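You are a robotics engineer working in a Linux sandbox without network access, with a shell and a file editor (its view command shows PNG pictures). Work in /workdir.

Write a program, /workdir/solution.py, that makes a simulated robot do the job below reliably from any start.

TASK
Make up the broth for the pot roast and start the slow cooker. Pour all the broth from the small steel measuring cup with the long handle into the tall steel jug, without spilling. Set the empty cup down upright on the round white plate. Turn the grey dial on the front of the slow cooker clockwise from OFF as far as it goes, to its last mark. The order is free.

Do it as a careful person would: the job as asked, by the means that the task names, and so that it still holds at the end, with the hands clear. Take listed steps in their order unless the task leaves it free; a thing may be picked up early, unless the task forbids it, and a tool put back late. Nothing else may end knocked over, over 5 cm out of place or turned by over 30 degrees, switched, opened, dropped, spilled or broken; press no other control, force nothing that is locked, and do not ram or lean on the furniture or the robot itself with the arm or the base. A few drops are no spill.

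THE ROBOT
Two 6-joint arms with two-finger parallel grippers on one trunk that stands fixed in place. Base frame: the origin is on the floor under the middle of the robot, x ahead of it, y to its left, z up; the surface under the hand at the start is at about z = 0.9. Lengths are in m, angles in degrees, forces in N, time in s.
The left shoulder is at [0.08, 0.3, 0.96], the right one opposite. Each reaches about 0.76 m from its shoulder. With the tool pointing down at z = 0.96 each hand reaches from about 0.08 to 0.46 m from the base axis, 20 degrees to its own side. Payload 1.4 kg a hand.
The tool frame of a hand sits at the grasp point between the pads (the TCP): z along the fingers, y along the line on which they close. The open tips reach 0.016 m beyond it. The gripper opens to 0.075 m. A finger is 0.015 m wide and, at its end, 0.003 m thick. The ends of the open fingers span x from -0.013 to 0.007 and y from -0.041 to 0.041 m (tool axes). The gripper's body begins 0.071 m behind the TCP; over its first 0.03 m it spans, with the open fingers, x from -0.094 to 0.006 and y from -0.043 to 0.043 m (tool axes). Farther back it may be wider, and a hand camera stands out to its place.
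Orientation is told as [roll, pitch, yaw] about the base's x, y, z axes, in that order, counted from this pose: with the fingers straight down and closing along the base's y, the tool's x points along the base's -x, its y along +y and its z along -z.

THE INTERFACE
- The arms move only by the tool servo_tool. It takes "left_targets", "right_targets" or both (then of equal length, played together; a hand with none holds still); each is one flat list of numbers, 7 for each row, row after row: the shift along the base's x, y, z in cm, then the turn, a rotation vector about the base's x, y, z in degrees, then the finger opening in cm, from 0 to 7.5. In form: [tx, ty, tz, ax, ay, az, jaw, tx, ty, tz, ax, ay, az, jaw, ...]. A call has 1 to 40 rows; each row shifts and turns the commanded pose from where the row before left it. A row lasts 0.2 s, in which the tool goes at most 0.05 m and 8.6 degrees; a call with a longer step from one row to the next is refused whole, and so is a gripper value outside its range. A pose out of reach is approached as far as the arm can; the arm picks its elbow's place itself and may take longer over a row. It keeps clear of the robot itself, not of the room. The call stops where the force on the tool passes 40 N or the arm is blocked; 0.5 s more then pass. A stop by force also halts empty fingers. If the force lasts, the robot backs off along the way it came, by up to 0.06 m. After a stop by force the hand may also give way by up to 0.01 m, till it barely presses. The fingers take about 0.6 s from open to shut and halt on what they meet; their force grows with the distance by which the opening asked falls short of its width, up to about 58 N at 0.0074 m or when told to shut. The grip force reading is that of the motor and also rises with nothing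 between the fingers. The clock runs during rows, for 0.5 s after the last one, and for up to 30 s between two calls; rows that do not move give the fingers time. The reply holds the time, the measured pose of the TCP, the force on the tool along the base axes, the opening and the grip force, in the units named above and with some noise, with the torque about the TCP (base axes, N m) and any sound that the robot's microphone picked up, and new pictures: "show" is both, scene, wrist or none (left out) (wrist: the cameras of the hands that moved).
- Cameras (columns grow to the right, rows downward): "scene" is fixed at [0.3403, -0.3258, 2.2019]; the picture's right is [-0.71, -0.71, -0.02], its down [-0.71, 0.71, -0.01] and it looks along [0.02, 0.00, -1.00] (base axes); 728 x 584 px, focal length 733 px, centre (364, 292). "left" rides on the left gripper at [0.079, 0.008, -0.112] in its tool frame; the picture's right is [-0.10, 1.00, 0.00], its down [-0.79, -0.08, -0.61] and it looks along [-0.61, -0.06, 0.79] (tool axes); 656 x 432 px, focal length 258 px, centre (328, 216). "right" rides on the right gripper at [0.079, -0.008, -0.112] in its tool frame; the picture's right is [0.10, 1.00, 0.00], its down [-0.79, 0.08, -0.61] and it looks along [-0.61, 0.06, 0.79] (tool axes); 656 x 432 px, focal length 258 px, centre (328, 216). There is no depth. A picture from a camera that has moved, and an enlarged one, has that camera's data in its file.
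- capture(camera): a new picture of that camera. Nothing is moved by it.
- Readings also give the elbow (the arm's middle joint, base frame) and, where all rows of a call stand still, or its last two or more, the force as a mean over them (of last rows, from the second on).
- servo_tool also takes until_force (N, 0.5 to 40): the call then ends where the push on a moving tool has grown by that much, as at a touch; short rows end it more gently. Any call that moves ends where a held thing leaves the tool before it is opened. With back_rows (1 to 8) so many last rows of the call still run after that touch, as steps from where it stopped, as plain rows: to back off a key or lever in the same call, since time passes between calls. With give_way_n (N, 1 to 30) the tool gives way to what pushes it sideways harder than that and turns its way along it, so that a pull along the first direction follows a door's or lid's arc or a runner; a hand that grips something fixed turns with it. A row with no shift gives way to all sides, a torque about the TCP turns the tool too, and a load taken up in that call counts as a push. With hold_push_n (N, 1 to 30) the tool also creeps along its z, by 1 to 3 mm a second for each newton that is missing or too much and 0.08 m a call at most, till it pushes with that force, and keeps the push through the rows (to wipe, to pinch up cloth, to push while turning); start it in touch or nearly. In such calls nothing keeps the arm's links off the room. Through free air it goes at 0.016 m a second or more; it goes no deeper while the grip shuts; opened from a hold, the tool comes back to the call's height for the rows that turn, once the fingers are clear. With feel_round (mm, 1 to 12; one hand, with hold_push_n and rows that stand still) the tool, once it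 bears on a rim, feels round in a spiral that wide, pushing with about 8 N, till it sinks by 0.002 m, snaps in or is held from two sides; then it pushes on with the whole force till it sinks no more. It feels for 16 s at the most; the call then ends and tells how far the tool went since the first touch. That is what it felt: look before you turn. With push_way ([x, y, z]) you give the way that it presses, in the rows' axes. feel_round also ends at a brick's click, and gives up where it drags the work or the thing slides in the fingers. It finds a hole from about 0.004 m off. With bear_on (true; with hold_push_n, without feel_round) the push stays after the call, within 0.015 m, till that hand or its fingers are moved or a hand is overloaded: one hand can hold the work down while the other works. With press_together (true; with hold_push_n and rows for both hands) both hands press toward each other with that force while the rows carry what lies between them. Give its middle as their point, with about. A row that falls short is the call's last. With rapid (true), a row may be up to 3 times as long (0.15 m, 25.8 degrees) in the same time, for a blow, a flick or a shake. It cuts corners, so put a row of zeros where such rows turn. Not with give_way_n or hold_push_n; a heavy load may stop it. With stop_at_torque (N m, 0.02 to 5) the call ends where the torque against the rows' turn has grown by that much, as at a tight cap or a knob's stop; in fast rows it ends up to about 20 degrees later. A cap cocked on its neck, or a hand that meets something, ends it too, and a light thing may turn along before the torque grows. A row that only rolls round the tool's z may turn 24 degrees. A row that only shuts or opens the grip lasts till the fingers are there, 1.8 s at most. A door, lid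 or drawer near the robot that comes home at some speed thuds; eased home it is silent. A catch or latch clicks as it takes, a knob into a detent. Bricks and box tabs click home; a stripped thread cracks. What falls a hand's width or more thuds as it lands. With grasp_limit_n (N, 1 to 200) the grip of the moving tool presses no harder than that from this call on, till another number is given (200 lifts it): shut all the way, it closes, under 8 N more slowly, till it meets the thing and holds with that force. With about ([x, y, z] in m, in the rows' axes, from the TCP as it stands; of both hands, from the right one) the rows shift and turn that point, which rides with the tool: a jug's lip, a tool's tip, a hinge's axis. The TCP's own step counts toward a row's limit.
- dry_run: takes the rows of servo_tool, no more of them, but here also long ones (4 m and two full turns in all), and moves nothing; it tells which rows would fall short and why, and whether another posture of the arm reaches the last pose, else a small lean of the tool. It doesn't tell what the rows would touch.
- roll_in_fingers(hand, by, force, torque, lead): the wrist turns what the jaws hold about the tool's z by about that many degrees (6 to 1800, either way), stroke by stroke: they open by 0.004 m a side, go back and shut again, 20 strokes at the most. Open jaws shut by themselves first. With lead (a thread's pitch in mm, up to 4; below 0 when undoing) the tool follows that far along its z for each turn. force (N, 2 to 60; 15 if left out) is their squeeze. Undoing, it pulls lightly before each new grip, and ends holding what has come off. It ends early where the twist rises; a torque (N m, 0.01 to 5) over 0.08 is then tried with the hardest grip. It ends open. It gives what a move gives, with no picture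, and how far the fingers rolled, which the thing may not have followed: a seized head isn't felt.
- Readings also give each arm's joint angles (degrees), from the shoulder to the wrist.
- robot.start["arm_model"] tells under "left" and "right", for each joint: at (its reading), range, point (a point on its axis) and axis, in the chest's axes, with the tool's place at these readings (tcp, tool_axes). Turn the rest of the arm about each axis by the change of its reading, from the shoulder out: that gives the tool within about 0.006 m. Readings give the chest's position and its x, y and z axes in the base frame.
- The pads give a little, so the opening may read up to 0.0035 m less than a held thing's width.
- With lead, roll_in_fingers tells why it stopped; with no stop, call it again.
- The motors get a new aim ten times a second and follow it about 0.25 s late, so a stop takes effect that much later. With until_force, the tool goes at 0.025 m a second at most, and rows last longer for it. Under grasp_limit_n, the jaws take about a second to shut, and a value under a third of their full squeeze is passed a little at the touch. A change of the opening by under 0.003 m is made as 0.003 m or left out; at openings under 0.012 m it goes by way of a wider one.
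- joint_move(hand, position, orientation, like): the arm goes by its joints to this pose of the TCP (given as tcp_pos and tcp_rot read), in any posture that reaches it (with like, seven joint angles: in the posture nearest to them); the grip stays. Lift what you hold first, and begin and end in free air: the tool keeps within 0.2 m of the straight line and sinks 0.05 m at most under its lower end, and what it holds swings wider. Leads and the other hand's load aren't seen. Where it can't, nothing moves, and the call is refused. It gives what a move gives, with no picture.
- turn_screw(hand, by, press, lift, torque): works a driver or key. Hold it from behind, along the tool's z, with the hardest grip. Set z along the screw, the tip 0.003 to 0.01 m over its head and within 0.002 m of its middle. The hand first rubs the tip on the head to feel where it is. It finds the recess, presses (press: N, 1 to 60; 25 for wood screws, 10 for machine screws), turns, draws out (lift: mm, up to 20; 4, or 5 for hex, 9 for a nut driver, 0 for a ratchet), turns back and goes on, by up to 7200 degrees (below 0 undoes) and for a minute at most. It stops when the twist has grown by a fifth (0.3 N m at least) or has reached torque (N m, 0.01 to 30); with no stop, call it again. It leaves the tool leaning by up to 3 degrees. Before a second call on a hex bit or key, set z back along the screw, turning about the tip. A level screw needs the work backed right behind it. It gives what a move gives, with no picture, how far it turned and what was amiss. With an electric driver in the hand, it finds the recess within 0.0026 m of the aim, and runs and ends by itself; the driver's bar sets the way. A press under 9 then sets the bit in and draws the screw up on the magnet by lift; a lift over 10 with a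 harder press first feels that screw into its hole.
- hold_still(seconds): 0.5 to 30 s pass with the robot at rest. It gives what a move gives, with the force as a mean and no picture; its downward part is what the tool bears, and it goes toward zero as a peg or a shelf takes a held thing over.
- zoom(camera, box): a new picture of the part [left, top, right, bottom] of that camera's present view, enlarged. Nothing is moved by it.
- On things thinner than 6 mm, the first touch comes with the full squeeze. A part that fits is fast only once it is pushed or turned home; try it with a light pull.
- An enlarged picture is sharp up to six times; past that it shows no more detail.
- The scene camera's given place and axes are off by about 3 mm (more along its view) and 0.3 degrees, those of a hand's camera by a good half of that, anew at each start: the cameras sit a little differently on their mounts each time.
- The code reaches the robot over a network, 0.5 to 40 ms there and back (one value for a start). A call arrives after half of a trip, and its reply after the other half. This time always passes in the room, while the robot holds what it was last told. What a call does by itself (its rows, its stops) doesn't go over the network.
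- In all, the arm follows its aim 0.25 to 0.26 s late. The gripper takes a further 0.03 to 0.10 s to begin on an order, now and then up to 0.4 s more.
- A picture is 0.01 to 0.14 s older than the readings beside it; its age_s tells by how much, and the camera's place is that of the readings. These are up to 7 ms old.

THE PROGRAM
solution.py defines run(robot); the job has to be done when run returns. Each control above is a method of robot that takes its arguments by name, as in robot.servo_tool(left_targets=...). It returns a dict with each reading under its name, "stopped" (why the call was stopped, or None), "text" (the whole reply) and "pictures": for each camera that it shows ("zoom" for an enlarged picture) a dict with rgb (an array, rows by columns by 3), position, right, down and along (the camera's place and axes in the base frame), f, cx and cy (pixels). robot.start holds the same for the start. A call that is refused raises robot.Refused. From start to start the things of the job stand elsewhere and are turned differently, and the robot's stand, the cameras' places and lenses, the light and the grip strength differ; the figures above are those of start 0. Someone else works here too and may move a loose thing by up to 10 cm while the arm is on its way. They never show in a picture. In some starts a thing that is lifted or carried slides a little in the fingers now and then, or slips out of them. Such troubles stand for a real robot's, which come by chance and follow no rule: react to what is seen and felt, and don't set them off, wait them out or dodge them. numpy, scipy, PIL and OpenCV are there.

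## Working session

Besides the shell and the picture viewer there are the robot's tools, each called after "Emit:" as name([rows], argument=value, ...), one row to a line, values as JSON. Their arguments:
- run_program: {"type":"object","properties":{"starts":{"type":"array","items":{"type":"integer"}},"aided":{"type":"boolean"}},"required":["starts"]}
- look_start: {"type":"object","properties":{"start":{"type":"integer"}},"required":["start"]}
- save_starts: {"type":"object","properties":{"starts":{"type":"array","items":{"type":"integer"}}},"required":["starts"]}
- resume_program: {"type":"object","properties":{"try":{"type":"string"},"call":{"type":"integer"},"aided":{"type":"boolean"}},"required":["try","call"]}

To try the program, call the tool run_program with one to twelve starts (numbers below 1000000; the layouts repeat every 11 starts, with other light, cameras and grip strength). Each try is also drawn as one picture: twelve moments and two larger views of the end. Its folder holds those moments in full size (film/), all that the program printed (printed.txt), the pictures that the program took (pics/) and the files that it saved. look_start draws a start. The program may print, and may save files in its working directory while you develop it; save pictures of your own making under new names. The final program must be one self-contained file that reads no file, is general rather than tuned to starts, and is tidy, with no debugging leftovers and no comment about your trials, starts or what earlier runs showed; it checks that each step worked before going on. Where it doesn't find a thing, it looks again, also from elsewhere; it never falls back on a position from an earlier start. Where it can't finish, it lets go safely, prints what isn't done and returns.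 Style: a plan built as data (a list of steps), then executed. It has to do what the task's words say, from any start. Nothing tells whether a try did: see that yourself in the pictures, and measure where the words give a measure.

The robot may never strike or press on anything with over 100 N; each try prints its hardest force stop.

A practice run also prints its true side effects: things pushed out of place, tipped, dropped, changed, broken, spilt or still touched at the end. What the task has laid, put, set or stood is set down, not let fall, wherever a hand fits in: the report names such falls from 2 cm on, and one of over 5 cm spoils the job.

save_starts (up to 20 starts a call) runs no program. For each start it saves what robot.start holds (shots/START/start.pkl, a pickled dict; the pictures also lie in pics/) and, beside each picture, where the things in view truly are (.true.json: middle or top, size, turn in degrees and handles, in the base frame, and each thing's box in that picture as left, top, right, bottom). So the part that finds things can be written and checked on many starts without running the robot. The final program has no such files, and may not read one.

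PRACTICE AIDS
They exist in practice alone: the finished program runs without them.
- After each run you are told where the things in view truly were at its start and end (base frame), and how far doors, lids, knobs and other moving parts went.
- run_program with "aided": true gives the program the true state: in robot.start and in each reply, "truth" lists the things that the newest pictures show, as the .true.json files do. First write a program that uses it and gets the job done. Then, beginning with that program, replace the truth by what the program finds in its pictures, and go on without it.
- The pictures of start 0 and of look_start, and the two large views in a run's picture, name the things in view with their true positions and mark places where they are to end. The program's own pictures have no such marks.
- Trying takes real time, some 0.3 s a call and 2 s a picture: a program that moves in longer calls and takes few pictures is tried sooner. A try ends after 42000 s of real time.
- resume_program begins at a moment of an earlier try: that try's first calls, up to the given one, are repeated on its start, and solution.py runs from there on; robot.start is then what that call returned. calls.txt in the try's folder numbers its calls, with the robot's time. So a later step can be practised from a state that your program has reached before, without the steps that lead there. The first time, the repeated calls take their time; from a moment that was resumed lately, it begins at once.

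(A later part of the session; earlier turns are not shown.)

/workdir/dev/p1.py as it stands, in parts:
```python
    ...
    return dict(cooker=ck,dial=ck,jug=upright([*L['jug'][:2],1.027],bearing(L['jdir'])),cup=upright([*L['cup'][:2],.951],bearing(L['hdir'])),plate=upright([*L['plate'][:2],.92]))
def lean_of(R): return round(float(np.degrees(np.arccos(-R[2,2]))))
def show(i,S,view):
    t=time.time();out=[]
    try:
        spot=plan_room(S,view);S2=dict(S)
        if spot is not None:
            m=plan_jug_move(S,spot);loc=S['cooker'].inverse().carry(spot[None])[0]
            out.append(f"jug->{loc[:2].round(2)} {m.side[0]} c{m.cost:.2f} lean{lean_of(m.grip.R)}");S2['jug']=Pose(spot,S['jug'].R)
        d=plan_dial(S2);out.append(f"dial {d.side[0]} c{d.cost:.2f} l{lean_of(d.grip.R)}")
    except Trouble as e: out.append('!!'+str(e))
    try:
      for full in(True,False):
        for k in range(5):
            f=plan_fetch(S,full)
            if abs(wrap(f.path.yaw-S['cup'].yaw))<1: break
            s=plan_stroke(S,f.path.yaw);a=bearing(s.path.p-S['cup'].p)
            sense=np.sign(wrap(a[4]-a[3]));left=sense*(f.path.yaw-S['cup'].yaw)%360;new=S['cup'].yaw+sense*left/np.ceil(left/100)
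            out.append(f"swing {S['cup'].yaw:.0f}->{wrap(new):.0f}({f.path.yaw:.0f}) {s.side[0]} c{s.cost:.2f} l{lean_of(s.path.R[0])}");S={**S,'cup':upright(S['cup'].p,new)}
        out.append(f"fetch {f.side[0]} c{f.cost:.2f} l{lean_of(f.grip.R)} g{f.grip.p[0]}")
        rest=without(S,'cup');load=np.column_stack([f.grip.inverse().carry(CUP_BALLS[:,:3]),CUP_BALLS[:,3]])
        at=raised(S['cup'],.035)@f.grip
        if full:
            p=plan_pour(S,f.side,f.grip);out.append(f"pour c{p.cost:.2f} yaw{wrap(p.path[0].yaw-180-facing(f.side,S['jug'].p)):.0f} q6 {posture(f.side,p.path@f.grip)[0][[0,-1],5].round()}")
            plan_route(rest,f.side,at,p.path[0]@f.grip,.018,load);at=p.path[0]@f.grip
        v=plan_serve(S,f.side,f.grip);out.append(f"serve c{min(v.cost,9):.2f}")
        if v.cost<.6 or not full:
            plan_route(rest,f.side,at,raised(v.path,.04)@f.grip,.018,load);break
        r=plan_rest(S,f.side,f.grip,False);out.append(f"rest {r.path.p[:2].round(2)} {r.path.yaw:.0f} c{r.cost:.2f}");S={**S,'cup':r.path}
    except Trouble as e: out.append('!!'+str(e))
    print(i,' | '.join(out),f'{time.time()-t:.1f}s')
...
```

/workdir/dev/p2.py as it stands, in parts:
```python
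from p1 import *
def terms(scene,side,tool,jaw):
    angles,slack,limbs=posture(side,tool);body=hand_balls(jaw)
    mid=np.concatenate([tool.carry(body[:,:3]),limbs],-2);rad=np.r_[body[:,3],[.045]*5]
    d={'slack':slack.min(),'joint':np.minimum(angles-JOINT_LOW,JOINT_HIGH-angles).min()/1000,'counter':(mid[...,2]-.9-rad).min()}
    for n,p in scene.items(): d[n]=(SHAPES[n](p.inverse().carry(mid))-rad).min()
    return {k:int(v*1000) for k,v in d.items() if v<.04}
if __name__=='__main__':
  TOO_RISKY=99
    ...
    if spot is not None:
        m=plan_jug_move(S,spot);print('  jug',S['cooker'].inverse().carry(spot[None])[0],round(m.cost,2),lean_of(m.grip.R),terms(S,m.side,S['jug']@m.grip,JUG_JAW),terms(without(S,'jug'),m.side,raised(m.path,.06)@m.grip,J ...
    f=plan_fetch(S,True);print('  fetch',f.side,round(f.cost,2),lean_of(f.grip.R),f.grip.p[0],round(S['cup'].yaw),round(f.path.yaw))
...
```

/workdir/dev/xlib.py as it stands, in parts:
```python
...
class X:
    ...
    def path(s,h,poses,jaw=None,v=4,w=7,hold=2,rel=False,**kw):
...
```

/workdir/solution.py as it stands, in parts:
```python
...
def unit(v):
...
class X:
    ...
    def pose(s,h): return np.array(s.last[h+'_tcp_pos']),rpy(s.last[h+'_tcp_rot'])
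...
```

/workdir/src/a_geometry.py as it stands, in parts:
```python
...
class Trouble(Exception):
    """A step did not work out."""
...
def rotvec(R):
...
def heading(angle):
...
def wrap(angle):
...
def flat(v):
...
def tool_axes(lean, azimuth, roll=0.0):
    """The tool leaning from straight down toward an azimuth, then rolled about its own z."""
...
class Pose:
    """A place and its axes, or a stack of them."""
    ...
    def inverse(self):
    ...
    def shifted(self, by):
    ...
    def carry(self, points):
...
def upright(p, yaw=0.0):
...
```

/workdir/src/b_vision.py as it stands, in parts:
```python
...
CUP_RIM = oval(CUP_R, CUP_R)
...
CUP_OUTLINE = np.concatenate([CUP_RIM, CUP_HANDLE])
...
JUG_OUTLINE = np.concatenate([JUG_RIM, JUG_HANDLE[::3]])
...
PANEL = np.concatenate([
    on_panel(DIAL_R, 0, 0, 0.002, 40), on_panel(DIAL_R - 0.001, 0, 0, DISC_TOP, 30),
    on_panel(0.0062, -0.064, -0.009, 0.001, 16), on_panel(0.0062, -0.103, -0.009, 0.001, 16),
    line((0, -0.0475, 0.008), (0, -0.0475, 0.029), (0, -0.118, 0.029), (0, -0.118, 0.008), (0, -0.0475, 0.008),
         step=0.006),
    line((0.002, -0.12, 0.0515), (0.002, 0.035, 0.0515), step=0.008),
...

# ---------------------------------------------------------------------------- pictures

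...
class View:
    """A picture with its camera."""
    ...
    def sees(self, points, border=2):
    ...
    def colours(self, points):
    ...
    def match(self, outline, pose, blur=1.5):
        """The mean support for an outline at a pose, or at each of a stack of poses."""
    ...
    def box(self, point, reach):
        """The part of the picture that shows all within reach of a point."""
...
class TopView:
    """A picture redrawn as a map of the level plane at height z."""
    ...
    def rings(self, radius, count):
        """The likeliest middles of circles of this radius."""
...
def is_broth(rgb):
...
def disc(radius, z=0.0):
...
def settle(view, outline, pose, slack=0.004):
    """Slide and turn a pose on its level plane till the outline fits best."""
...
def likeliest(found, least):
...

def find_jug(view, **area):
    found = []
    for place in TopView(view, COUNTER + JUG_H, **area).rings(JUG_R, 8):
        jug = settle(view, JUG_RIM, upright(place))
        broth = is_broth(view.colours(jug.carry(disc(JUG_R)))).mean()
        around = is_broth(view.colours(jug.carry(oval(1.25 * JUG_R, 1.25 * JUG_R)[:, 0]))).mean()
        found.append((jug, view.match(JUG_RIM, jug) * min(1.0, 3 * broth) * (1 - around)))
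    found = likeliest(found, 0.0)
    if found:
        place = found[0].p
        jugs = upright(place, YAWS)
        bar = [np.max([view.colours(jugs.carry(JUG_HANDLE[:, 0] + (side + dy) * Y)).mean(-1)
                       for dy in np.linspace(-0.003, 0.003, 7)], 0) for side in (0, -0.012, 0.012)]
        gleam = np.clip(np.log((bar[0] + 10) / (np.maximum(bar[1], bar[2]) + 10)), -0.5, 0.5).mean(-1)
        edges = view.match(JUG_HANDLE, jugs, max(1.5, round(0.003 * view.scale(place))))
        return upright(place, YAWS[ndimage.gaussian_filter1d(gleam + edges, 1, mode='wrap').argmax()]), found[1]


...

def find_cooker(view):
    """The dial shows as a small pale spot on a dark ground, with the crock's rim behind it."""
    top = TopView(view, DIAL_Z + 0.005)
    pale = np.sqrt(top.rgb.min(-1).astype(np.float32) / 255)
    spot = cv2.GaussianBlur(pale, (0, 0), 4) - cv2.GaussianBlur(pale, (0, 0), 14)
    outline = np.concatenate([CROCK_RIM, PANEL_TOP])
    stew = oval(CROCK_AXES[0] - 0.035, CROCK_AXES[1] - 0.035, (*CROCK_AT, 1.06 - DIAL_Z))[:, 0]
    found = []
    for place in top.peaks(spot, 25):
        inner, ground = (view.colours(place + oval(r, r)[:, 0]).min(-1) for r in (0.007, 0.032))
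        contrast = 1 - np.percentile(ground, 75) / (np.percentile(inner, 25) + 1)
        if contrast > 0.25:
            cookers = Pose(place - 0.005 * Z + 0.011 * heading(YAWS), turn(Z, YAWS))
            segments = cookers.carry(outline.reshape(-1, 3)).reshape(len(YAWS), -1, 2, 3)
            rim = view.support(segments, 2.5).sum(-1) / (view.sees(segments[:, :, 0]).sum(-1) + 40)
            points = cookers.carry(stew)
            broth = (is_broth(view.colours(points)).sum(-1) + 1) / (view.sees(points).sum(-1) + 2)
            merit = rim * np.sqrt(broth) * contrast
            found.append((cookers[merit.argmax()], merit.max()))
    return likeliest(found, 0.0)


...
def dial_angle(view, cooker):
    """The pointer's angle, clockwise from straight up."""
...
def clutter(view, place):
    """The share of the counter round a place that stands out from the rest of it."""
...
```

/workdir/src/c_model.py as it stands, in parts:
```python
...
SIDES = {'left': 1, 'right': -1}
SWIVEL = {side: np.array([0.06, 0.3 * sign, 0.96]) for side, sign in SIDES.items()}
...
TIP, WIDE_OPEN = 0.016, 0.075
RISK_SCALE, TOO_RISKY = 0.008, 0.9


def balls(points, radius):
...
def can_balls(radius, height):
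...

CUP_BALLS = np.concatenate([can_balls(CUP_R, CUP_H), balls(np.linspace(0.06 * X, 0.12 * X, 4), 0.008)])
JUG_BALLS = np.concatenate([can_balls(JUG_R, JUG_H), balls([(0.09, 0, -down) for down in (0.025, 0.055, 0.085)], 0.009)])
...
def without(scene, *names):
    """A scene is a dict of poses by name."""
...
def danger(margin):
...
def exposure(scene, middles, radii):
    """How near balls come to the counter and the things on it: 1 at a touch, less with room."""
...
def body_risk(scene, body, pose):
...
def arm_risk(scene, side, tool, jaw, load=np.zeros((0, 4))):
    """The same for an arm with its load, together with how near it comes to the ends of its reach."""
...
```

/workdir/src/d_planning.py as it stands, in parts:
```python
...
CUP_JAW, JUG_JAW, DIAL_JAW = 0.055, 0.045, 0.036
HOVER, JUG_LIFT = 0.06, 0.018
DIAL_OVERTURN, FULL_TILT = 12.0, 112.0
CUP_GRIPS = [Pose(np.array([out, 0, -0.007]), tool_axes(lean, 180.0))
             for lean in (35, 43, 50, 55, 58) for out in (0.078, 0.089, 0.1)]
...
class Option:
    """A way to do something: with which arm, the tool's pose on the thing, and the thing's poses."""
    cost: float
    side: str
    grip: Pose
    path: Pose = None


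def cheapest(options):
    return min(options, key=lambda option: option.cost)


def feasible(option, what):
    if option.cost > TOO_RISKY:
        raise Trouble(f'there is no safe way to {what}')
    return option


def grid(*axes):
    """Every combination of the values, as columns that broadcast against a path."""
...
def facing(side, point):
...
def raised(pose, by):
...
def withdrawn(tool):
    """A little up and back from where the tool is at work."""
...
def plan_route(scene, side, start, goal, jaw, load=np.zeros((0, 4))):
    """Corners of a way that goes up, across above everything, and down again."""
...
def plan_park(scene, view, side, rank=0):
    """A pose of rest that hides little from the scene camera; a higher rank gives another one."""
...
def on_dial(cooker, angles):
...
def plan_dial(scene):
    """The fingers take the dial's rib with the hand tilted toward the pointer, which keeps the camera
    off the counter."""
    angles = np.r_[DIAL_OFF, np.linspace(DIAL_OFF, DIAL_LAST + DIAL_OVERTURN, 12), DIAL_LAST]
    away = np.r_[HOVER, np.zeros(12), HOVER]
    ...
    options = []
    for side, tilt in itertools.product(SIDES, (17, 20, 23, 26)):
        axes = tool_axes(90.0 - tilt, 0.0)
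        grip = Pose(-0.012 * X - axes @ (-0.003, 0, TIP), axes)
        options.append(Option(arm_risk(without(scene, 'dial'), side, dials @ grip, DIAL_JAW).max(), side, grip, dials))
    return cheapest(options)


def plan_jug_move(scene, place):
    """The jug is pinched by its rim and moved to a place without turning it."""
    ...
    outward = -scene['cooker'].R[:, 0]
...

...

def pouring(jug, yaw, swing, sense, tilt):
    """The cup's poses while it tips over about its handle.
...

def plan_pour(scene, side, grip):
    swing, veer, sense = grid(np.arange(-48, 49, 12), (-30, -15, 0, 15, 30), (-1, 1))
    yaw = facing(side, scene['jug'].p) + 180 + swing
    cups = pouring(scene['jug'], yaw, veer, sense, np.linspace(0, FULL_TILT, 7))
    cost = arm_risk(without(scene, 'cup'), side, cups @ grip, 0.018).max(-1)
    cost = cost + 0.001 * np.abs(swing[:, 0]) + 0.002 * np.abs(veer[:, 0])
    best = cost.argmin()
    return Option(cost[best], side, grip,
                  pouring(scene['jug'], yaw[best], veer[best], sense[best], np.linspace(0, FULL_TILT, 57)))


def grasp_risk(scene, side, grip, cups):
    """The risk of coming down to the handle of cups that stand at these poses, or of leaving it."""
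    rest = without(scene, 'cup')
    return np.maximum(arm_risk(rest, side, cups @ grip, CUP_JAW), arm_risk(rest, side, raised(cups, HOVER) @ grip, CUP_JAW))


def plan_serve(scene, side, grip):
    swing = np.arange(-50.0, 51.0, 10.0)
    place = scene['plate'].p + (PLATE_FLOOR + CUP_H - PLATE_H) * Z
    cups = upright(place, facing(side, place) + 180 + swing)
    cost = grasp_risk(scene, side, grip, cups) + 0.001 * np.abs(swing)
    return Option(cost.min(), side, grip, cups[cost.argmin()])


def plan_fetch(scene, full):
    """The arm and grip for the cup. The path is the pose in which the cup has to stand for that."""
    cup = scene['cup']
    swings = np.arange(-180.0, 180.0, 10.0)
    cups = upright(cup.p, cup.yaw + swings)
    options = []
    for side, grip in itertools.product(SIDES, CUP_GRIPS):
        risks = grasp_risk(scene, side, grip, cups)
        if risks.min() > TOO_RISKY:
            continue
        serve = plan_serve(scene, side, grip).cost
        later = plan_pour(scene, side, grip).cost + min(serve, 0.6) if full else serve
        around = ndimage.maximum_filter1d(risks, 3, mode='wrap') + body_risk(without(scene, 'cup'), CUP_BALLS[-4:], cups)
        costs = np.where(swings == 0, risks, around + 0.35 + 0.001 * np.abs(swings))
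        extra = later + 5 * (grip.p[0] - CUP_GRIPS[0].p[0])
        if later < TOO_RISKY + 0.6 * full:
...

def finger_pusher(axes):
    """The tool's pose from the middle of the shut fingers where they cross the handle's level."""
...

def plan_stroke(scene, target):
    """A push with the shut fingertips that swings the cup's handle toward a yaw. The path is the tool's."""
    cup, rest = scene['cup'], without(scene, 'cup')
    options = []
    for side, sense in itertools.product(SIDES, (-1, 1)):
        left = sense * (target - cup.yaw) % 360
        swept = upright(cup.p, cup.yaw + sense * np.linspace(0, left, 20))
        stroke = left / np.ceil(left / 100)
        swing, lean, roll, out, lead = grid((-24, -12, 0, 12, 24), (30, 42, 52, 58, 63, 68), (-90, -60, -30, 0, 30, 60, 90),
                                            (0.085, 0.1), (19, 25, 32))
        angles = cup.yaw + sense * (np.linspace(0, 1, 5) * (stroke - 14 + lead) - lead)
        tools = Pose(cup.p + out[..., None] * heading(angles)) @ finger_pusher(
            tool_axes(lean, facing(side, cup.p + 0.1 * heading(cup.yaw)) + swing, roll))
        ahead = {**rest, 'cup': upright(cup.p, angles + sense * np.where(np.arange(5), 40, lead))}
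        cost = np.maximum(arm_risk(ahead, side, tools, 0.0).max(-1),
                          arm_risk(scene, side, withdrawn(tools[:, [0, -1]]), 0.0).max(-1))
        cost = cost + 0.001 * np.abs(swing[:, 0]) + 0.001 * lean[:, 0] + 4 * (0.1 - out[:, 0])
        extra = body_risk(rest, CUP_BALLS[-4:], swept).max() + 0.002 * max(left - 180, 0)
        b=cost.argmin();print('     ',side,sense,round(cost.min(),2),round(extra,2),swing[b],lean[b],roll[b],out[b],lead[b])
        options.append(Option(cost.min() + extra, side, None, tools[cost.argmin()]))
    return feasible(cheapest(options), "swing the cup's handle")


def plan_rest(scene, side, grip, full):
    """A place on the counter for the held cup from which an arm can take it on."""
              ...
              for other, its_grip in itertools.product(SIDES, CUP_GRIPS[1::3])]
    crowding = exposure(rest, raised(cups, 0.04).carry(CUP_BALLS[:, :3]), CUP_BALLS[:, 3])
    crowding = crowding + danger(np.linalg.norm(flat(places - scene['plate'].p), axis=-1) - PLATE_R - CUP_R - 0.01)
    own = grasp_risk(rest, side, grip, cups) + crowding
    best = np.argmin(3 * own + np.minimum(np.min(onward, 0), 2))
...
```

```bash
cd /workdir; python3 - <<'EOF'
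s=open('src/d_planning.py').read()
a=s.index('def plan_stroke');b=s.index('def plan_rest')
s=s[:a]+'''def plan_stroke(scene, target):
    """A push with the shut fingertips that swings the cup's handle toward a yaw. The path is the tool's."""
    cup, rest = scene['cup'], without(scene, 'cup')
    options = []
    for side, sense in itertools.product(SIDES, (-1, 1)):
        left = sense * (target - cup.yaw) % 360
        swept = body_risk(rest, HANDLE_BALLS, upright(cup.p, cup.yaw + sense * np.linspace(0, left, 20))).max()
        if swept > TOO_RISKY or np.linalg.norm(cup.p - SWIVEL[side]) > 0.85:
            continue
        full = left / np.ceil(left / 100)
        swing, lean, roll, out, lead, stroke = grid((-24, -12, 0, 12, 24), (30, 42, 52, 58, 63, 68), np.arange(-90, 91, 30),
                                                    (0.085, 0.1), (20, 25, 32), sorted({min(full, 40), full}))
        angles = cup.yaw + sense * (np.linspace(0, 1, 5) * (stroke - 14 + lead) - lead)
        axes = tool_axes(lean, facing(side, cup.p + 0.1 * heading(cup.yaw)) + swing, roll)
        tools = Pose(cup.p + out[..., None] * heading(angles)) @ finger_pusher(axes)
        ahead = {**rest, 'cup': upright(cup.p, angles + sense * np.where(np.arange(5), 40, lead))}
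        risks = swept + np.maximum(arm_risk(ahead, side, tools, 0.0).max(-1),
                                   arm_risk(scene, side, withdrawn(tools[:, [0, -1]]), 0.0).max(-1))
        bother = 0.001 * (np.abs(swing) + lean + 2 * max(left - 180, 0)) + 4 * (0.1 - out) + 0.2 * (stroke < full)
        options.append(best_of(risks, bother, side, None, tools))
    return safest(options, "swing the cup's handle")


'''+s[b:]
s=s.replace('''    cost: float
    side: str
    grip: Pose
    path: Pose = None


def cheapest(options):
    return min(options, key=lambda option: option.cost)


def feasible(option, what):
    if option.cost > TOO_RISKY:
        raise Trouble(f'there is no safe way to {what}')
    return option
''','''    risk: float
    cost: float
    side: str
    grip: Pose
    path: Pose


def best_of(risks, bother, side, grip, paths):
    costs = risks + np.ravel(bother)
    best = costs.argmin()
    return Option(risks[best], costs[best], side, grip, paths[best])


def safest(options, what):
    options = [option for option in options if option.risk < TOO_RISKY]
    if not options:
        raise Trouble(f'there is no safe way to {what}')
    return min(options, key=lambda option: option.cost)
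''')
s=s.replace('''        options.append(Option(arm_risk(without(scene, 'dial'), side, dials @ grip, DIAL_JAW).max(), side, grip, dials))
    return cheapest(options)
''','''        risk = arm_risk(without(scene, 'dial'), side, dials @ grip, DIAL_JAW).max()
        options.append(Option(risk, risk + 0.01 * abs(tilt - 20), side, grip, dials))
    return safest(options, 'reach the dial')
''').replace("(17, 20, 23, 26)","(17, 18.5, 20, 23, 26)")
a=s.index('def plan_jug_move');b=s.index('def pouring')
s=s[:a]+'''def jug_way(scene, place):
    """The jug's poses on its way to a place, if need be round the dial, and their risk."""
    jug, outward = scene['jug'], -scene['cooker'].R[:, 0]
    ways = []
    for away in (0.0, 0.02, 0.04):
        corners = [jug.p, jug.p + away * outward, place + away * outward, place]
        way = Pose(np.concatenate([np.linspace(a, b, 6) for a, b in zip(corners, corners[1:])]), jug.R)
        ways.append((body_risk(without(scene, 'jug'), JUG_BALLS, raised(way, 0.04)).max() + 2 * away, way))
    return min(ways, key=lambda item: item[0])


def plan_jug_move(scene, place):
    """The jug is pinched by its rim and moved to a place without turning it. Gives each arm's option."""
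    jug, rest = scene['jug'], without(scene, 'jug')
    crowding, way = jug_way(scene, place)
    ends = way[[0, 0, -1, -1]]
    options = []
    for side in SIDES:
        swing, lean, flank = grid(np.arange(-40, 41, 10), (35, 42, 48, 54, 60), (-90, 90))
        azimuth = facing(side, (jug.p + place) / 2) + swing - jug.yaw
        grips = Pose(JUG_R * heading(azimuth + flank) + 0.00015 * lean[..., None] * heading(azimuth) - 0.012 * Z,
                     tool_axes(lean, azimuth))
        taking = arm_risk({**rest, 'jug': ends}, side, raised(ends, [0, HOVER, 0, HOVER]) @ grips, JUG_JAW).max(-1)
        carrying = arm_risk(rest, side, raised(way[1::2], JUG_LIFT) @ grips, 0.005).max(-1)
        best = best_of(np.maximum(taking, carrying) + crowding, 0.002 * (np.abs(swing) + np.abs(lean - 45)), side, None, grips)
        options.append(replace(best, grip=best.path[0], path=way))
    return options


def plan_room(scene, view):
    """A bare place for the jug beside the way to the dial, or None if it is not in the way."""
    dial, jug = plan_dial(without(scene, 'jug')), scene['jug']
    tools = dial.path @ dial.grip

    def hindrance(place):
        there = {'jug': Pose(place, jug.R)}
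        return (arm_risk(there, dial.side, tools, DIAL_JAW) - arm_risk({}, dial.side, tools, DIAL_JAW)).max()

    def bother(place):
        hidden = not view.sees(Pose(place).carry(JUG_RIM[:, 0])).all()
        return np.linalg.norm(place - jug.p) + jug_way(scene, place)[0] + 0.1 * hidden + 0.2 * clutter(view, place)

    if hindrance(jug.p) < danger(0.02):
        return None
    places = scene['cooker'].carry(np.array([(-out, left, jug.p[2] - DIAL_Z) for out in (0.13, 0.165, 0.2)
                                             for left in np.arange(-0.33, 0.34, 0.03)]))
    places = sorted((place for place in places if hindrance(place) < danger(0.035)), key=bother)[:8]
    return safest([replace(move, cost=move.cost + 2 * bother(place))
                   for place in places for move in plan_jug_move(scene, place)], 'move the jug aside').path.p[-1]


'''+s[b:]
a=s.index('def plan_pour');b=s.index('def finger_pusher')
s=s[:a]+'''def plan_pour(scene, side, grip):
    swing, veer, sense = grid(np.arange(-60, 61, 12), (-40, -20, 0, 20, 40), (-1, 1))
    yaw = facing(side, scene['jug'].p) + 180 + swing
    cups = pouring(scene['jug'], yaw, veer, sense, np.linspace(0, FULL_TILT, 57))
    risks = arm_risk(without(scene, 'cup'), side, cups[:, ::8] @ grip, 0.018).max(-1)
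    return best_of(risks, 0.001 * np.abs(swing) + 0.002 * np.abs(veer), side, grip, cups)


def grasp_risk(scene, side, grip, cups):
    """The risk of coming down to the handle of cups that stand at these poses, or of leaving it."""
    rest, tools = without(scene, 'cup'), cups @ grip
    return np.maximum(arm_risk(rest, side, tools, CUP_JAW), arm_risk(rest, side, raised(tools, 0.045), CUP_JAW))


def plan_serve(scene, side, grip):
    swing = np.arange(-50.0, 51.0, 10.0)
    place = scene['plate'].p + (PLATE_FLOOR + CUP_H - PLATE_H) * Z
    cups = upright(place, facing(side, place) + 180 + swing)
    return best_of(grasp_risk(scene, side, grip, cups), 0.001 * np.abs(swing), side, grip, cups)


def plan_fetch(scene, full):
    """The arm and grip for the cup. The path is the pose in which the cup has to stand for that.

    After pouring, a cup that this arm can't get to the plate is left to the other arm.
    """
    cup = scene['cup']
    swings = np.arange(-180.0, 180.0, 10.0)
    cups = upright(cup.p, cup.yaw + swings)
    crowding = body_risk(without(scene, 'cup'), HANDLE_BALLS, cups)
    options = []
    for side, grip in itertools.product(SIDES, CUP_GRIPS):
        risks = grasp_risk(scene, side, grip, cups)
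        if risks.min() < TOO_RISKY:
            serve = plan_serve(scene, side, grip)
            use = plan_pour(scene, side, grip) if full else serve
            risks = np.where(swings, ndimage.maximum_filter1d(risks, 3, mode='wrap') + crowding, risks)
            bother = np.where(swings, 0.35 + 0.001 * np.abs(swings), 0) + 5 * (grip.p[0] - CUP_GRIPS[0].p[0])
            best = best_of(risks, bother + use.cost + full * min(serve.cost, 0.6), side, grip, cups)
            options.append(replace(best, risk=max(best.risk, use.risk)))
    return safest(options, 'take the cup where it has to go')


'''+s[b:]
a=s.index('    own = grasp_risk(rest, side, grip, cups) + crowding')
s=s[:a]+'''    risks = grasp_risk(rest, side, grip, cups) + crowding
    return safest([best_of(risks, 0.4 * np.minimum(np.min(onward, 0), 2), side, grip, cups)], 'set the cup down')
'''
s=s.replace("    crowding = exposure(rest, raised(cups, 0.04).carry(CUP_BALLS[:, :3]), CUP_BALLS[:, 3])\n","    crowding = body_risk(rest, CUP_BALLS, raised(cups, 0.04))\n")
open('src/d_planning.py','w').write(s)
s=open('src/c_model.py').read()
s=s.replace('''CUP_BALLS = np.concatenate([can_balls(CUP_R, CUP_H), balls(np.linspace(0.06 * X, 0.12 * X, 4), 0.008)])''','''HANDLE_BALLS = balls(np.linspace(0.06 * X, 0.118 * X, 4), 0.008)
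CUP_BALLS = np.concatenate([can_balls(CUP_R, CUP_H), HANDLE_BALLS])''').replace("0.008, 0.9\n","0.008, 1.5\n")
open('src/c_model.py','w').write(s)
s=open('dev/p1.py').read()
s=s.replace("m=plan_jug_move(S,spot)","m=safest(plan_jug_move(S,spot),'j')").replace(".cost:.2f}",".risk:.2f}").replace("min(v.cost,9)","min(v.risk,9)")
s=s.replace("new=S['cup'].yaw+sense*left/np.ceil(left/100)","new=S['cup'].yaw+sense*(left/np.ceil(left/100) if s.cost-s.risk<.2 else min(left,40))")
s=s.replace("q6 {posture","{terms(rest,f.side,p.path@f.grip,.018)} q6 {posture")
t=open('dev/p2.py').read();t=t[t.index('def terms'):t.index('if __name__')]
s=s.replace("def lean_of",t+"def lean_of")
open('dev/p1.py','w').write(s)
EOF
time python3 dev/p1.py
```

```text
0 jug->[-0.2  -0.24] r c0.28 lean35 | dial r c0.36 l67 | swing -95->-155(-155) r c0.09 l30 | fetch r c0.30 l55 g0.078 | pour c0.30 yaw48 {'joint': 6} q6 [ -66. -102.] | serve c0.15 3.9s
1 jug->[-0.2  -0.24] r c0.27 lean48 | dial r c0.36 l67 | fetch l c0.13 l58 g0.1 | pour c0.11 yaw0 {'slack': 19, 'joint': 12} q6 [  -3. -106.] | serve c0.18 1.6s
2 jug->[-0.17 -0.24] r c0.24 lean42 | dial r c0.36 l67 | fetch r c0.20 l55 g0.078 | pour c0.20 yaw-36 {'joint': 8} q6 [ 42. 108.] | serve c0.15 1.6s
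3 jug->[-0.2  -0.27] r c0.28 lean54 | dial r c0.72 l72 | swing -92->-162(-162) l c0.51 l58 | fetch l c0.13 l58 g0.1 | pour c0.12 yaw0 {'slack': 18, 'joint': 12} q6 [  -3. -106.] | serve c0.18 4.2s
4 jug->[-0.2  -0.24] r c0.69 lean60 | dial r c0.57 l70 | swing 86->141(-164) l c0.38 l52 | swing 141->-169(-169) l c0.04 l42 | fetch r c0.10 l55 g0.078 | pour c0.10 yaw0 {'slack': 34, 'joint': 11} q6 [  4. 106.] | serve c9.00 | rest [0.56 0.  ] -179 c0.06 | fetch l c0.15 l50 g0.078 | serve c0.15 5.4s
5 jug->[-0.2  -0.24] r c0.28 lean54 | dial r c0.57 l70 | swing 5->75(-145) r c0.31 l58 | swing 75->175(175) l c0.13 l42 | fetch r c0.06 l55 g0.078 | pour c0.06 yaw-12 {'joint': 13} q6 [ 14. 102.] | serve c9.00 | rest [0.56 0.  ] -179 c0.06 | fetch l c0.15 l50 g0.078 | serve c0.15 5.8s
6 jug->[-0.2  -0.24] r c0.24 lean42 | dial r c0.36 l67 | fetch l c0.05 l55 g0.078 | pour c0.05 yaw12 {'joint': 14} q6 [ -14. -102.] | serve c0.15 1.6s
7 jug->[-0.13 -0.21] r c0.30 lean60 | dial r c0.72 l72 | swing -3->-58(-113) l c0.14 l52 | swing -58->-118(-118) l c0.12 l52 | fetch r c0.05 l55 g0.078 | pour c0.03 yaw-12 {'slack': 32, 'joint': 16} q6 [ 14. 102.] | serve c9.00 | rest [0.56 0.01] -178 c0.06 | fetch l c0.15 l50 g0.078 | serve c0.15 8.0s
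8 jug->[-0.13 -0.21] r c0.29 lean60 | dial r c0.72 l72 | swing 107->137(137) l c0.22 l52 | fetch l c0.13 l58 g0.1 | pour c0.08 yaw0 {'slack': 25, 'joint': 12} q6 [  -3. -106.] | serve c0.18 2.6s
9 jug->[-0.2  -0.24] r c0.28 lean54 | dial r c0.54 l70 | fetch r c0.10 l55 g0.078 | pour c0.10 yaw24 {'joint': 11} q6 [ -26. -105.] | serve c0.15 1.6s
10 jug->[-0.2  -0.27] r c0.28 lean54 | dial r c0.57 l70 | swing -85->-165(-165) r c1.49 l63 | fetch r c0.16 l55 g0.089 | pour c0.16 yaw36 {'slack': 17, 'joint': 10} q6 [ -41. -108.] | serve c0.16 3.1s
real	0m39.851s
user	0m37.990s
sys	0m1.271s
```

```bash
cd /workdir; cat > src/e_motion.py <<'EOF'

# ---------------------------------------------------------------------------- moving an arm

ROW_TIME, ROWS_A_CALL = 0.2, 40
BRISK, STEADY, GENTLE = (0.2, 40.0), (0.09, 20.0), (0.035, 12.0)


def difference(a, b):
    """The shift and the turn from pose a to pose b."""
    return np.r_[b.p - a.p, rotvec(b.R @ a.R.T)]


class Arm:
    """A soft arm. `goal` is where its tool should be and `pose` where it is read to be.

    `windup` is what has been added to the command to make up for friction and a load's weight.
    """

    def __init__(self, robot, side):
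        self.robot, self.side, self.jaw = robot, side, WIDE_OPEN
        self.read(robot.start)
        self.start_afresh()

    def read(self, reply):
        axes = Rotation.from_euler('xyz', reply[f'{self.side}_tcp_rot'], degrees=True).as_matrix() @ FINGERS_DOWN
        self.pose = Pose(np.array(reply[f'{self.side}_tcp_pos']), axes)
        self.gap = reply[f'{self.side}_finger_gap']

    def start_afresh(self):
        self.goal, self.windup = self.pose, np.zeros(6)

    def send(self, moves, pace=GENTLE, pause=0, **options):
        """Make moves, each a shift and a turn, at no more than a pace of metres and degrees a second."""
        rows = []
        for move in moves:
            count = int(np.ceil(max(np.linalg.norm(move[:3]) / pace[0], np.linalg.norm(move[3:]) / pace[1], 1e-6) / ROW_TIME))
            rows += [np.r_[100 * move[:3] / count, move[3:] / count, 100 * self.jaw]] * count
        rows += [np.r_[np.zeros(6), 100 * self.jaw]] * pause
        for first in range(0, len(rows), ROWS_A_CALL):
            targets = np.concatenate(rows[first:first + ROWS_A_CALL]).tolist()
            reply = self.robot.servo_tool(**{f'{self.side}_targets': targets}, show='none', **options)
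            self.read(reply)
            if reply['stopped']:
                self.start_afresh()
                raise Trouble(f"the {self.side} arm was stopped: {reply['stopped']}")

    def follow(self, poses, pace=GENTLE, pause=0):
        poses = [self.goal, *poses]
        self.goal = poses[-1]
        self.send([difference(a, b) for a, b in zip(poses, poses[1:])], pace, pause)

    def reach(self, goal, pace=GENTLE, tries=3):
        """Go to a pose and work off what the arm falls short by."""
        self.follow([goal], pace)
        for _ in range(tries):
            miss = difference(self.pose, goal)
            if np.linalg.norm(miss[:3]) < 0.0025 and np.linalg.norm(miss[3:]) < 1.2:
                return
            self.windup = self.windup + miss
            self.send([miss])
        if np.linalg.norm(goal.p - self.pose.p) > 0.025:
            raise Trouble(f'the {self.side} hand does not get to its place')

    def grip(self, jaw, force=200):
        self.jaw = jaw
        self.send([], pause=3, grasp_limit_n=force)

    def set_down(self, goal):
        """Lower a load till what is under it bears it."""
        self.reach(raised(goal, 0.016), tries=2)
        self.goal = raised(goal, 0.006)
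        self.send([-self.windup - np.r_[0.01 * Z, np.zeros(3)]])
        self.windup = np.zeros(6)
        for _ in range(12):
            before = self.pose.p[2]
            self.follow([raised(self.goal, -0.005)])
            if before - self.pose.p[2] < 0.002 and self.pose.p[2] - self.goal.p[2] > 0.008:
                self.follow([raised(self.goal, 0.006)])
                return
        raise Trouble('nothing takes the load over')
EOF
cat > src/f_job.py <<'EOF'

# ---------------------------------------------------------------------------- the job

FINDERS = {'cooker': find_cooker, 'jug': find_jug, 'cup': find_cup, 'plate': find_plate}
OUTLINES = {'cooker': PANEL, 'jug': JUG_OUTLINE, 'cup': CUP_OUTLINE}
HELD_GAPS = {'jug': (0.0008, 0.016), 'cup': (0.01, 0.026)}
JAWS = {'jug': JUG_JAW, 'cup': CUP_JAW}


def around(point, reach):
    return dict(low=point[:2] - reach, high=point[:2] + reach)


@dataclass(frozen=True)
class Load:
    """A thing in a hand, with the tool's pose on it."""
    name: str
    arm: Arm
    grip: Pose


class Cook:
    def __init__(self, robot):
        self.robot = robot
        self.arms = {side: Arm(robot, side) for side in SIDES}
        self.overview = View(robot.start['pictures']['scene'])
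        self.scene = {}
        self.load = None
        self.jug_home = None
        self.poured = False

    # ------------------------------------------------------------------------ looking

    def capture(self, camera):
        return View(self.robot.capture(camera=camera)['pictures'][camera])

    def zoom(self, camera, view, point, reach):
        return View(self.robot.zoom(camera=camera, box=view.box(point, reach))['pictures']['zoom'])

    def close_up(self, point, reach):
        return self.zoom('scene', self.overview, point, reach)

    def views(self, name):
        """Pictures to search, with the area to search in them, from the handiest on."""
        if name in self.scene:
            yield self.close_up(self.scene[name].p, 0.2), around(self.scene[name].p, 0.16)
        yield self.capture('scene'), {}
        idle = [arm for arm in self.arms.values() if not (self.load and self.load.arm is arm)]
        for rank in (1, 2):
            for arm in idle:
                self.park(arm, rank)
            yield self.capture('scene'), {}
        for arm, swing in itertools.product(idle, (0.0, 40.0, -25.0, 75.0)):
            azimuth = SIDES[arm.side] * swing
            self.travel(arm, Pose(SWIVEL[arm.side] + 0.36 * heading(azimuth) + 0.2 * Z, tool_axes(18.0, azimuth)))
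            view = self.capture(arm.side)
            self.park(arm)
            yield view, {}

    def locate(self, name):
        for view, area in self.views(name):
            found = FINDERS[name](view, **area)
            if found:
                self.scene[name] = found[0]
                return found[0]
        raise Trouble(f'the {name} is not to be seen')

    def sight(self, arm, name):
        """The pose at which a thing seems to lie for this hand, and the picture that shows it."""
        view = self.capture(arm.side)
        if name == 'cooker':
            view = self.zoom(arm.side, view, self.scene[name].carry(-0.04 * Y[None])[0], 0.1)
        found = sight(view, OUTLINES[name], self.scene[name], arm.pose.p)
        if not found:
            raise Trouble(f'the {name} is not where it was')
        return found[0], view

    def line_up(self, name, cup):
        """How far the held cup truly is from this pose, measured against the jug or the plate under it."""
        view = self.close_up((cup.p + self.scene[name].p) / 2, 0.17)
        found = FINDERS[name](view, **around(self.scene[name].p, 0.16))
        if not found or np.linalg.norm(found[0].p - self.scene[name].p) > 0.012:
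            return None
        seen = find_rim(view, cup.p)
        return flat(seen[0].p - cup.p - found[0].p + self.scene[name].p) if seen else np.zeros(3)

    # ------------------------------------------------------------------------ moving and handling

    def travel(self, arm, goal, jaw=None):
        if self.load and self.load.arm is arm:
            grip = self.load.grip
            load = np.column_stack([grip.inverse().carry(CUP_BALLS[:, :3]), CUP_BALLS[:, 3]])
            arm.follow(plan_route(without(self.scene, 'cup'), arm.side, arm.goal, goal, arm.gap, load), STEADY)
        else:
            arm.start_afresh()
            arm.jaw = arm.jaw if jaw is None else jaw
            arm.follow(plan_route(self.scene, arm.side, arm.goal, goal, arm.jaw), BRISK)

    def park(self, arm, rank=0):
        goal = plan_park(self.scene, self.overview, arm.side, rank)
        if np.linalg.norm(goal.p - arm.pose.p) > 0.04:
            self.travel(arm, goal)

    def pick_up(self, name, plan, lift):
        arm = self.arms[plan.side]
        tool = self.scene[name] @ plan.grip
        self.travel(arm, withdrawn(raised(tool, 0.01)), JAWS[name])
        tool = self.sight(arm, name)[0] @ plan.grip
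        arm.reach(raised(tool, 0.042), STEADY, tries=1)
        arm.reach(tool)
        arm.grip(0.0)
        arm.start_afresh()
        self.load = Load(name, arm, self.scene[name].inverse() @ arm.pose)
        self.check_grip()
        start = arm.goal
        for height in (0.008, lift):
            arm.reach(raised(start, height))
        self.check_grip()

    def holding(self):
        low, high = HELD_GAPS[self.load.name]
        return low < self.load.arm.gap < high

    def check_grip(self):
        if not self.holding():
            raise Trouble(f'the {self.load.name} is not in the fingers')

    def put_down(self, pose):
        self.check_grip()
        self.load.arm.set_down(pose @ self.load.grip)
        self.scene[self.load.name] = pose
        self.let_go()

    def let_go(self):
        name, arm, self.load = self.load.name, self.load.arm, None
        arm.grip(JAWS[name])
        arm.start_afresh()
        clear = raised(arm.goal, 0.045)
        arm.follow([clear, withdrawn(raised(arm.goal, 0.02))], STEADY)
        self.park(arm)

    def move_jug(self, place):
        plan = safest(plan_jug_move(self.scene, place), 'move the jug')
        self.pick_up('jug', plan, JUG_LIFT)
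        way = raised(plan.path, JUG_LIFT) @ self.load.grip
        self.load.arm.follow([way[k] for k in (5, 11, 17)], (0.06, 10.0))
        self.put_down(plan.path[-1])
        if np.linalg.norm(self.locate('jug').p - place) > 0.03:
            raise Trouble('the jug is not where it was to go')

    def fetch_cup(self):
        """Take the cup by its handle, after swinging that round to where a hand can take it."""
        for _ in range(6):
            cup = self.locate('cup')
            plan = plan_fetch(self.scene, not self.poured)
            if abs(wrap(plan.path.yaw - cup.yaw)) < 1:
                return self.pick_up('cup', plan, 0.035)
            self.swing_handle(plan_stroke(self.scene, plan.path.yaw))
        raise Trouble("the cup's handle does not come round")

    def swing_handle(self, stroke):
        arm, cup = self.arms[stroke.side], self.scene['cup']
        azimuth = facing(arm.side, cup.p)
        self.travel(arm, Pose(cup.p - 0.07 * heading(azimuth) + 0.055 * Z, tool_axes(52.0, azimuth)), CUP_JAW)
        tools = self.sight(arm, 'cup')[0] @ cup.inverse() @ stroke.path
        arm.jaw = 0.0
        arm.follow([withdrawn(tools[0])], STEADY)
        arm.reach(tools[0].shifted(0.012 * Z - 0.02 * tools[0].R[:, 2]), tries=2)
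        arm.reach(tools[0], tries=2)
        for k in range(1, len(tools.p)):
            arm.reach(tools[k], tries=1)
        arm.follow([arm.goal.shifted(0.012 * unit(tools.p[-2] - tools.p[-1])), withdrawn(arm.goal)])
        self.park(arm)

    def rest_cup(self):
        arm, grip = self.load.arm, self.load.grip
        cup = plan_rest(self.scene, arm.side, grip, not self.poured).path
        self.travel(arm, raised(cup, 0.035) @ grip)
        self.put_down(cup)

    def recover(self):
        """Set down what is held, and take the hands away."""
        if self.load and not self.holding():
            self.let_go()
        elif self.load and self.load.name == 'cup':
            self.load.arm.reach(raised(self.load.arm.goal, 0.02))
            self.rest_cup()
        elif self.load:
            under = flat((self.load.arm.pose @ self.load.grip.inverse()).p)
            self.put_down(Pose(under + (COUNTER + JUG_H) * Z, self.scene['jug'].R))
        for arm in self.arms.values():
            if arm.pose.p[2] < 1.06:
                if arm.jaw == 0.0 and arm.gap > 0.003:
                    arm.grip(DIAL_JAW)
                arm.start_afresh()
                arm.follow([withdrawn(arm.goal)])
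            self.park(arm)

    # ------------------------------------------------------------------------ the steps

    def raise_hands(self):
        for arm in self.arms.values():
            arm.start_afresh()
            arm.follow([Pose(arm.goal.p + (1.05 - arm.goal.p[2]) * Z, tool_axes(20.0, facing(arm.side, arm.goal.p)))], BRISK)
            self.park(arm)

    def survey(self):
        self.overview = self.capture('scene')
        for name, finder in FINDERS.items():
            found = finder(self.overview)
            if found:
                self.scene[name] = found[0]
            self.locate(name)
        self.scene['dial'] = self.scene['cooker']
        self.clear_hands()

    def make_room(self):
        jug = self.locate('jug')
        place = plan_room(self.scene, self.overview)
        if place is not None:
            self.jug_home = jug.p
            self.move_jug(place)

    def turn_dial(self):
        plan = plan_dial(self.scene)
        arm = self.arms[plan.side]
        self.travel(arm, plan.path[0] @ plan.grip, DIAL_JAW)
        cooker, view = self.sight(arm, 'cooker')
        angle = dial_angle(view, cooker)[0]

        def tool(at, away=0.0):
            return on_dial(cooker, at) @ Pose(-away * X) @ plan.grip

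        arm.follow([tool(at, HOVER) for at in np.linspace(DIAL_OFF, angle, 6)], STEADY)
        arm.reach(tool(angle, 0.024), tries=2)
        arm.reach(tool(angle), tries=2)
        arm.grip(0.0, DIAL_SQUEEZE)
        if not 0.006 < arm.gap < 0.02:
            raise Trouble("the dial's rib is not between the fingers")
        arm.follow([tool(at) for at in np.linspace(angle, DIAL_LAST + DIAL_OVERTURN, 28)], (0.05, 30.0), pause=2)
        arm.follow([tool(DIAL_LAST + 3)])
        arm.grip(DIAL_JAW)
        arm.follow([tool(DIAL_LAST, HOVER)])
        cooker, view = self.sight(arm, 'cooker')
        angle = dial_angle(view, cooker)[0]
        self.park(arm)
        if angle < DIAL_LAST - 12:
            raise Trouble('the dial is short of its last mark')

    def return_jug(self):
        if self.jug_home is not None and np.linalg.norm(self.locate('jug').p - self.jug_home) > 0.02:
            self.move_jug(self.jug_home)

    def pour(self):
        self.locate('jug')
        self.locate('plate')
        self.fetch_cup()
        arm, grip = self.load.arm, self.load.grip
        for _ in range(4):
            cups = safest([plan_pour(self.scene, arm.side, grip)], 'pour').path
            self.travel(arm, cups[0] @ grip)
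            arm.reach(arm.goal)
            self.check_grip()
            off = self.line_up('jug', arm.pose @ grip.inverse())
            if off is None:
                self.locate('jug')
                continue
            tools = cups.shifted(-off) @ grip
            arm.reach(tools[0])
            arm.follow([tools[k] for k in range(2, 57, 2)], (0.1, 40.0), pause=8)
            arm.follow([tools[k] for k in range(52, -1, -4)], (0.1, 42.0), pause=3)
            cup = (arm.pose @ grip.inverse()).shifted(off)
            view = self.close_up(cup.p, 0.12)
            seen = find_rim(view, cup.p)
            if is_broth(view.colours((seen[0] if seen else cup).carry(disc(0.7 * CUP_R)))).mean() < 0.3:
                self.poured = True
                return
        raise Trouble('there is still broth in the cup')

    def serve(self):
        for _ in range(5):
            if not self.load:
                self.fetch_cup()
            arm, grip = self.load.arm, self.load.grip
            self.locate('plate')
            plan = plan_serve(self.scene, arm.side, grip)
            if plan.risk > 0.8:
                self.rest_cup()
                continue
            self.travel(arm, raised(plan.path, 0.035) @ grip)
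            arm.reach(arm.goal, tries=2)
            off = self.line_up('plate', arm.pose @ grip.inverse())
            if off is not None:
                self.put_down(plan.path.shifted(-off))
                if np.linalg.norm(flat(self.locate('cup').p - self.locate('plate').p)) < 0.03:
                    return
        raise Trouble('the cup does not stand on the plate')

    def clear_hands(self):
        for arm in self.arms.values():
            self.park(arm)


# ---------------------------------------------------------------------------- the plan

@dataclass(frozen=True)
class Step:
    goal: str
    action: callable
    needs: tuple = ()
    tries: int = 4


PLAN = [
    Step('raise the hands', Cook.raise_hands),
    Step('find the cooker, jug, cup and plate', Cook.survey, tries=2),
    Step('make room in front of the dial', Cook.make_room, (Cook.survey,)),
    Step('turn the dial to its last mark', Cook.turn_dial, (Cook.survey,)),
    Step('put the jug back', Cook.return_jug, (Cook.survey,)),
    Step('pour the broth into the jug', Cook.pour, (Cook.survey,)),
    Step('set the empty cup on the plate', Cook.serve, (Cook.pour,)),
    Step('take the hands clear', Cook.clear_hands),
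]


def attempt(cook, step):
    """Carry a step out, again after any trouble. Tells whether it worked."""
    for _ in range(step.tries):
        for action in (step.action, Cook.recover):
            try:
                action(cook)
            except (Trouble, cook.robot.Refused) as trouble:
                print(f'Trying to {step.goal}: {trouble}.')
            else:
                if action is step.action:
                    return True
    return False


def run(robot):
    cook, done = Cook(robot), []
    for step in PLAN:
        if all(need in done for need in step.needs) and attempt(cook, step):
            done.append(step.action)
        else:
            print(f'Not done: {step.goal}.')
EOF
python3 - <<'EOF'
s=open('/workdir/src/b_vision.py').read()
s=s.replace('''def find_jug(view, **area):''','''def find_rim(view, near):
    """The rim of a cup that is held close to a known place."""
    top = TopView(view, near[2], near[:2] - 0.075, near[:2] + 0.075)
    rims = [settle(view, CUP_RIM, upright(place)) for place in top.rings(CUP_R, 3)]
    return likeliest([(rim, view.match(CUP_RIM, rim)) for rim in rims if np.linalg.norm(rim.p - near) < 0.03], 0.0)


def find_jug(view, **area):''')
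s=s.replace("def find_cooker(view):","def find_cooker(view, **area):").replace("top = TopView(view, DIAL_Z + 0.005)","top = TopView(view, DIAL_Z + 0.005, **area)")
open('/workdir/src/b_vision.py','w').write(s)
s=open('/workdir/src/d_planning.py').read()
s=s.replace("DIAL_OVERTURN, FULL_TILT = 12.0, 112.0","DIAL_OVERTURN, DIAL_SQUEEZE, FULL_TILT = 12.0, 35, 112.0")
open('/workdir/src/d_planning.py','w').write(s)
EOF
cat > dev/trace.py <<'EOF'


# ======================= development trace (not part of the final program)
import pickle, functools
np.set_printoptions(suppress=True, precision=3, linewidth=200)
_T = {'n': 0, 'truth': {}, 'time': 0, 'cook': None}
_LOG = open('trace.txt', 'w')
def log(*a):
    print(f"{_T['time']:6.1f}", *a, file=_LOG, flush=True)
class Spy:
    def __init__(s, r): s.r = r; s.start = r.start; s.Refused = r.Refused; s.calls = 0
    def __getattr__(s, name):
        def call(**kw):
            rep = getattr(s.r, name)(**kw); s.calls += 1
            _T['time'] = rep.get('time', _T['time'])
            for t in rep.get('truth') or []: _T['truth'][t['name']] = t
            if name in ('capture', 'zoom'):
                pic = rep['pictures']['zoom' if name == 'zoom' else kw['camera']]; _T['n'] += 1
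                c = _T['cook']; f = f"p{_T['n']:02d}_{kw['camera'][0]}{'z' if name == 'zoom' else ''}"
                pickle.dump(dict(pic=pic, truth=rep.get('truth'), scene={k: (np.array(v.p), np.array(v.R)) for k, v in c.scene.items()},
                                 tcp={k: (np.array(a.pose.p), np.array(a.pose.R)) for k, a in c.arms.items()},
                                 load=c.load and (c.load.name, c.load.arm.side, np.array(c.load.grip.p), np.array(c.load.grip.R))), open(f + '.pkl', 'wb'))
                cv2.imwrite(f + '.jpg', pic['rgb'][..., ::-1])
                tr = {t['name']: t for t in rep.get('truth') or []}
                log('   pic', f, '#', s.calls, *[f"{n.split()[-1]} {tr[n].get('now') if 'dial' in n else (tr[n]['centre'], tr[n].get('yaw'), tr[n].get('tilt'))}" for n in ('measuring cup', 'steel jug', 'heat dial') if n in tr])
            else:
                odd = [l for l in rep['text'].split('\n') if not l.startswith(('time:', 'left_', 'right_', 'chest', 'left joints allow', 'right joints allow'))]
                side = 'left' if 'left_targets' in kw else 'right'
                a = _T['cook'].arms[side]; a.read(rep); m = difference(a.goal, a.pose)
                log('   ', side[0], '#', s.calls, len(kw.get(side + '_targets', [])) // 7, a.pose.p, 'err', (m[:3] * 1000).round(), m[3:].round(1), 'gap', a.gap, rep[side + '_grasp_force'], 'F', rep[side + '_ft_force'], rep[side + '_ft_torque'], rep['stopped'] or '', *odd)
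            return rep
        return call
def _wrap(owner, name, show=None):
    f = owner[name] if isinstance(owner, dict) else getattr(owner, name)
    @functools.wraps(f)
    def g(*a, **k):
        if show is None: log(name, *[x for x in a if isinstance(x, (str, int, float))])
        try: r = f(*a, **k)
        except Trouble as e: log('  TROUBLE', name, e); raise
        if show: log('  ', name, show(r, *a))
        return r
    if isinstance(owner, dict): owner[name] = g
    else: setattr(owner, name, g)
def _found(r, *a): return r and f"{r[0].p} yaw {r[0].yaw:.0f} merit {r[1]:.2f}"
def _opt(r, *a): return f"{r.side} risk {r.risk:.2f} cost {r.cost:.2f}" + (f" lean {np.degrees(np.arccos(-r.grip.R[2, 2])):.0f} at {r.grip.p}" if r.grip is not None else '')
for _n in FINDERS: _wrap(FINDERS, _n, _found)
_wrap(globals(), 'find_rim', _found)
_wrap(globals(), 'sight', lambda r, v, o, T, tcp: r and f"merit {r[1]:.2f} shift {(r[0].p - T.p) * 1000} turn {rotvec(r[0].R @ T.R.T).round(1)}")
_wrap(globals(), 'dial_angle', lambda r, *a: np.round(r, 2))
_wrap(globals(), 'safest', lambda r, o, what: what + ': ' + _opt(r))
_wrap(Cook, 'line_up', lambda r, *a: r)
for _n in ('pick_up', 'put_down', 'let_go', 'swing_handle', 'rest_cup', 'recover', 'park', 'locate', 'travel'): _wrap(Cook, _n)
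_attempt = attempt
def attempt(cook, step):
    log('STEP', step.goal); return _attempt(cook, step)
_init = Cook.__init__
def _init2(self, robot):
    _init(self, robot); _T['cook'] = self
Cook.__init__ = _init2
_run = run
def run(robot):
    _run(Spy(robot))
EOF
cat > build.sh <<'EOF'
#!/bin/sh
cd /workdir
for f in src/*.py; do cat $f; [ $f = src/f_job.py ] || echo; done > final.py
cat final.py "$@" > solution.py
python3 -c "import ast;ast.parse(open('/workdir/solution.py').read())"
EOF
chmod +x build.sh; ./build.sh dev/trace.py; wc solution.py
```

```text
 1298  6811 58447 solution.py
```

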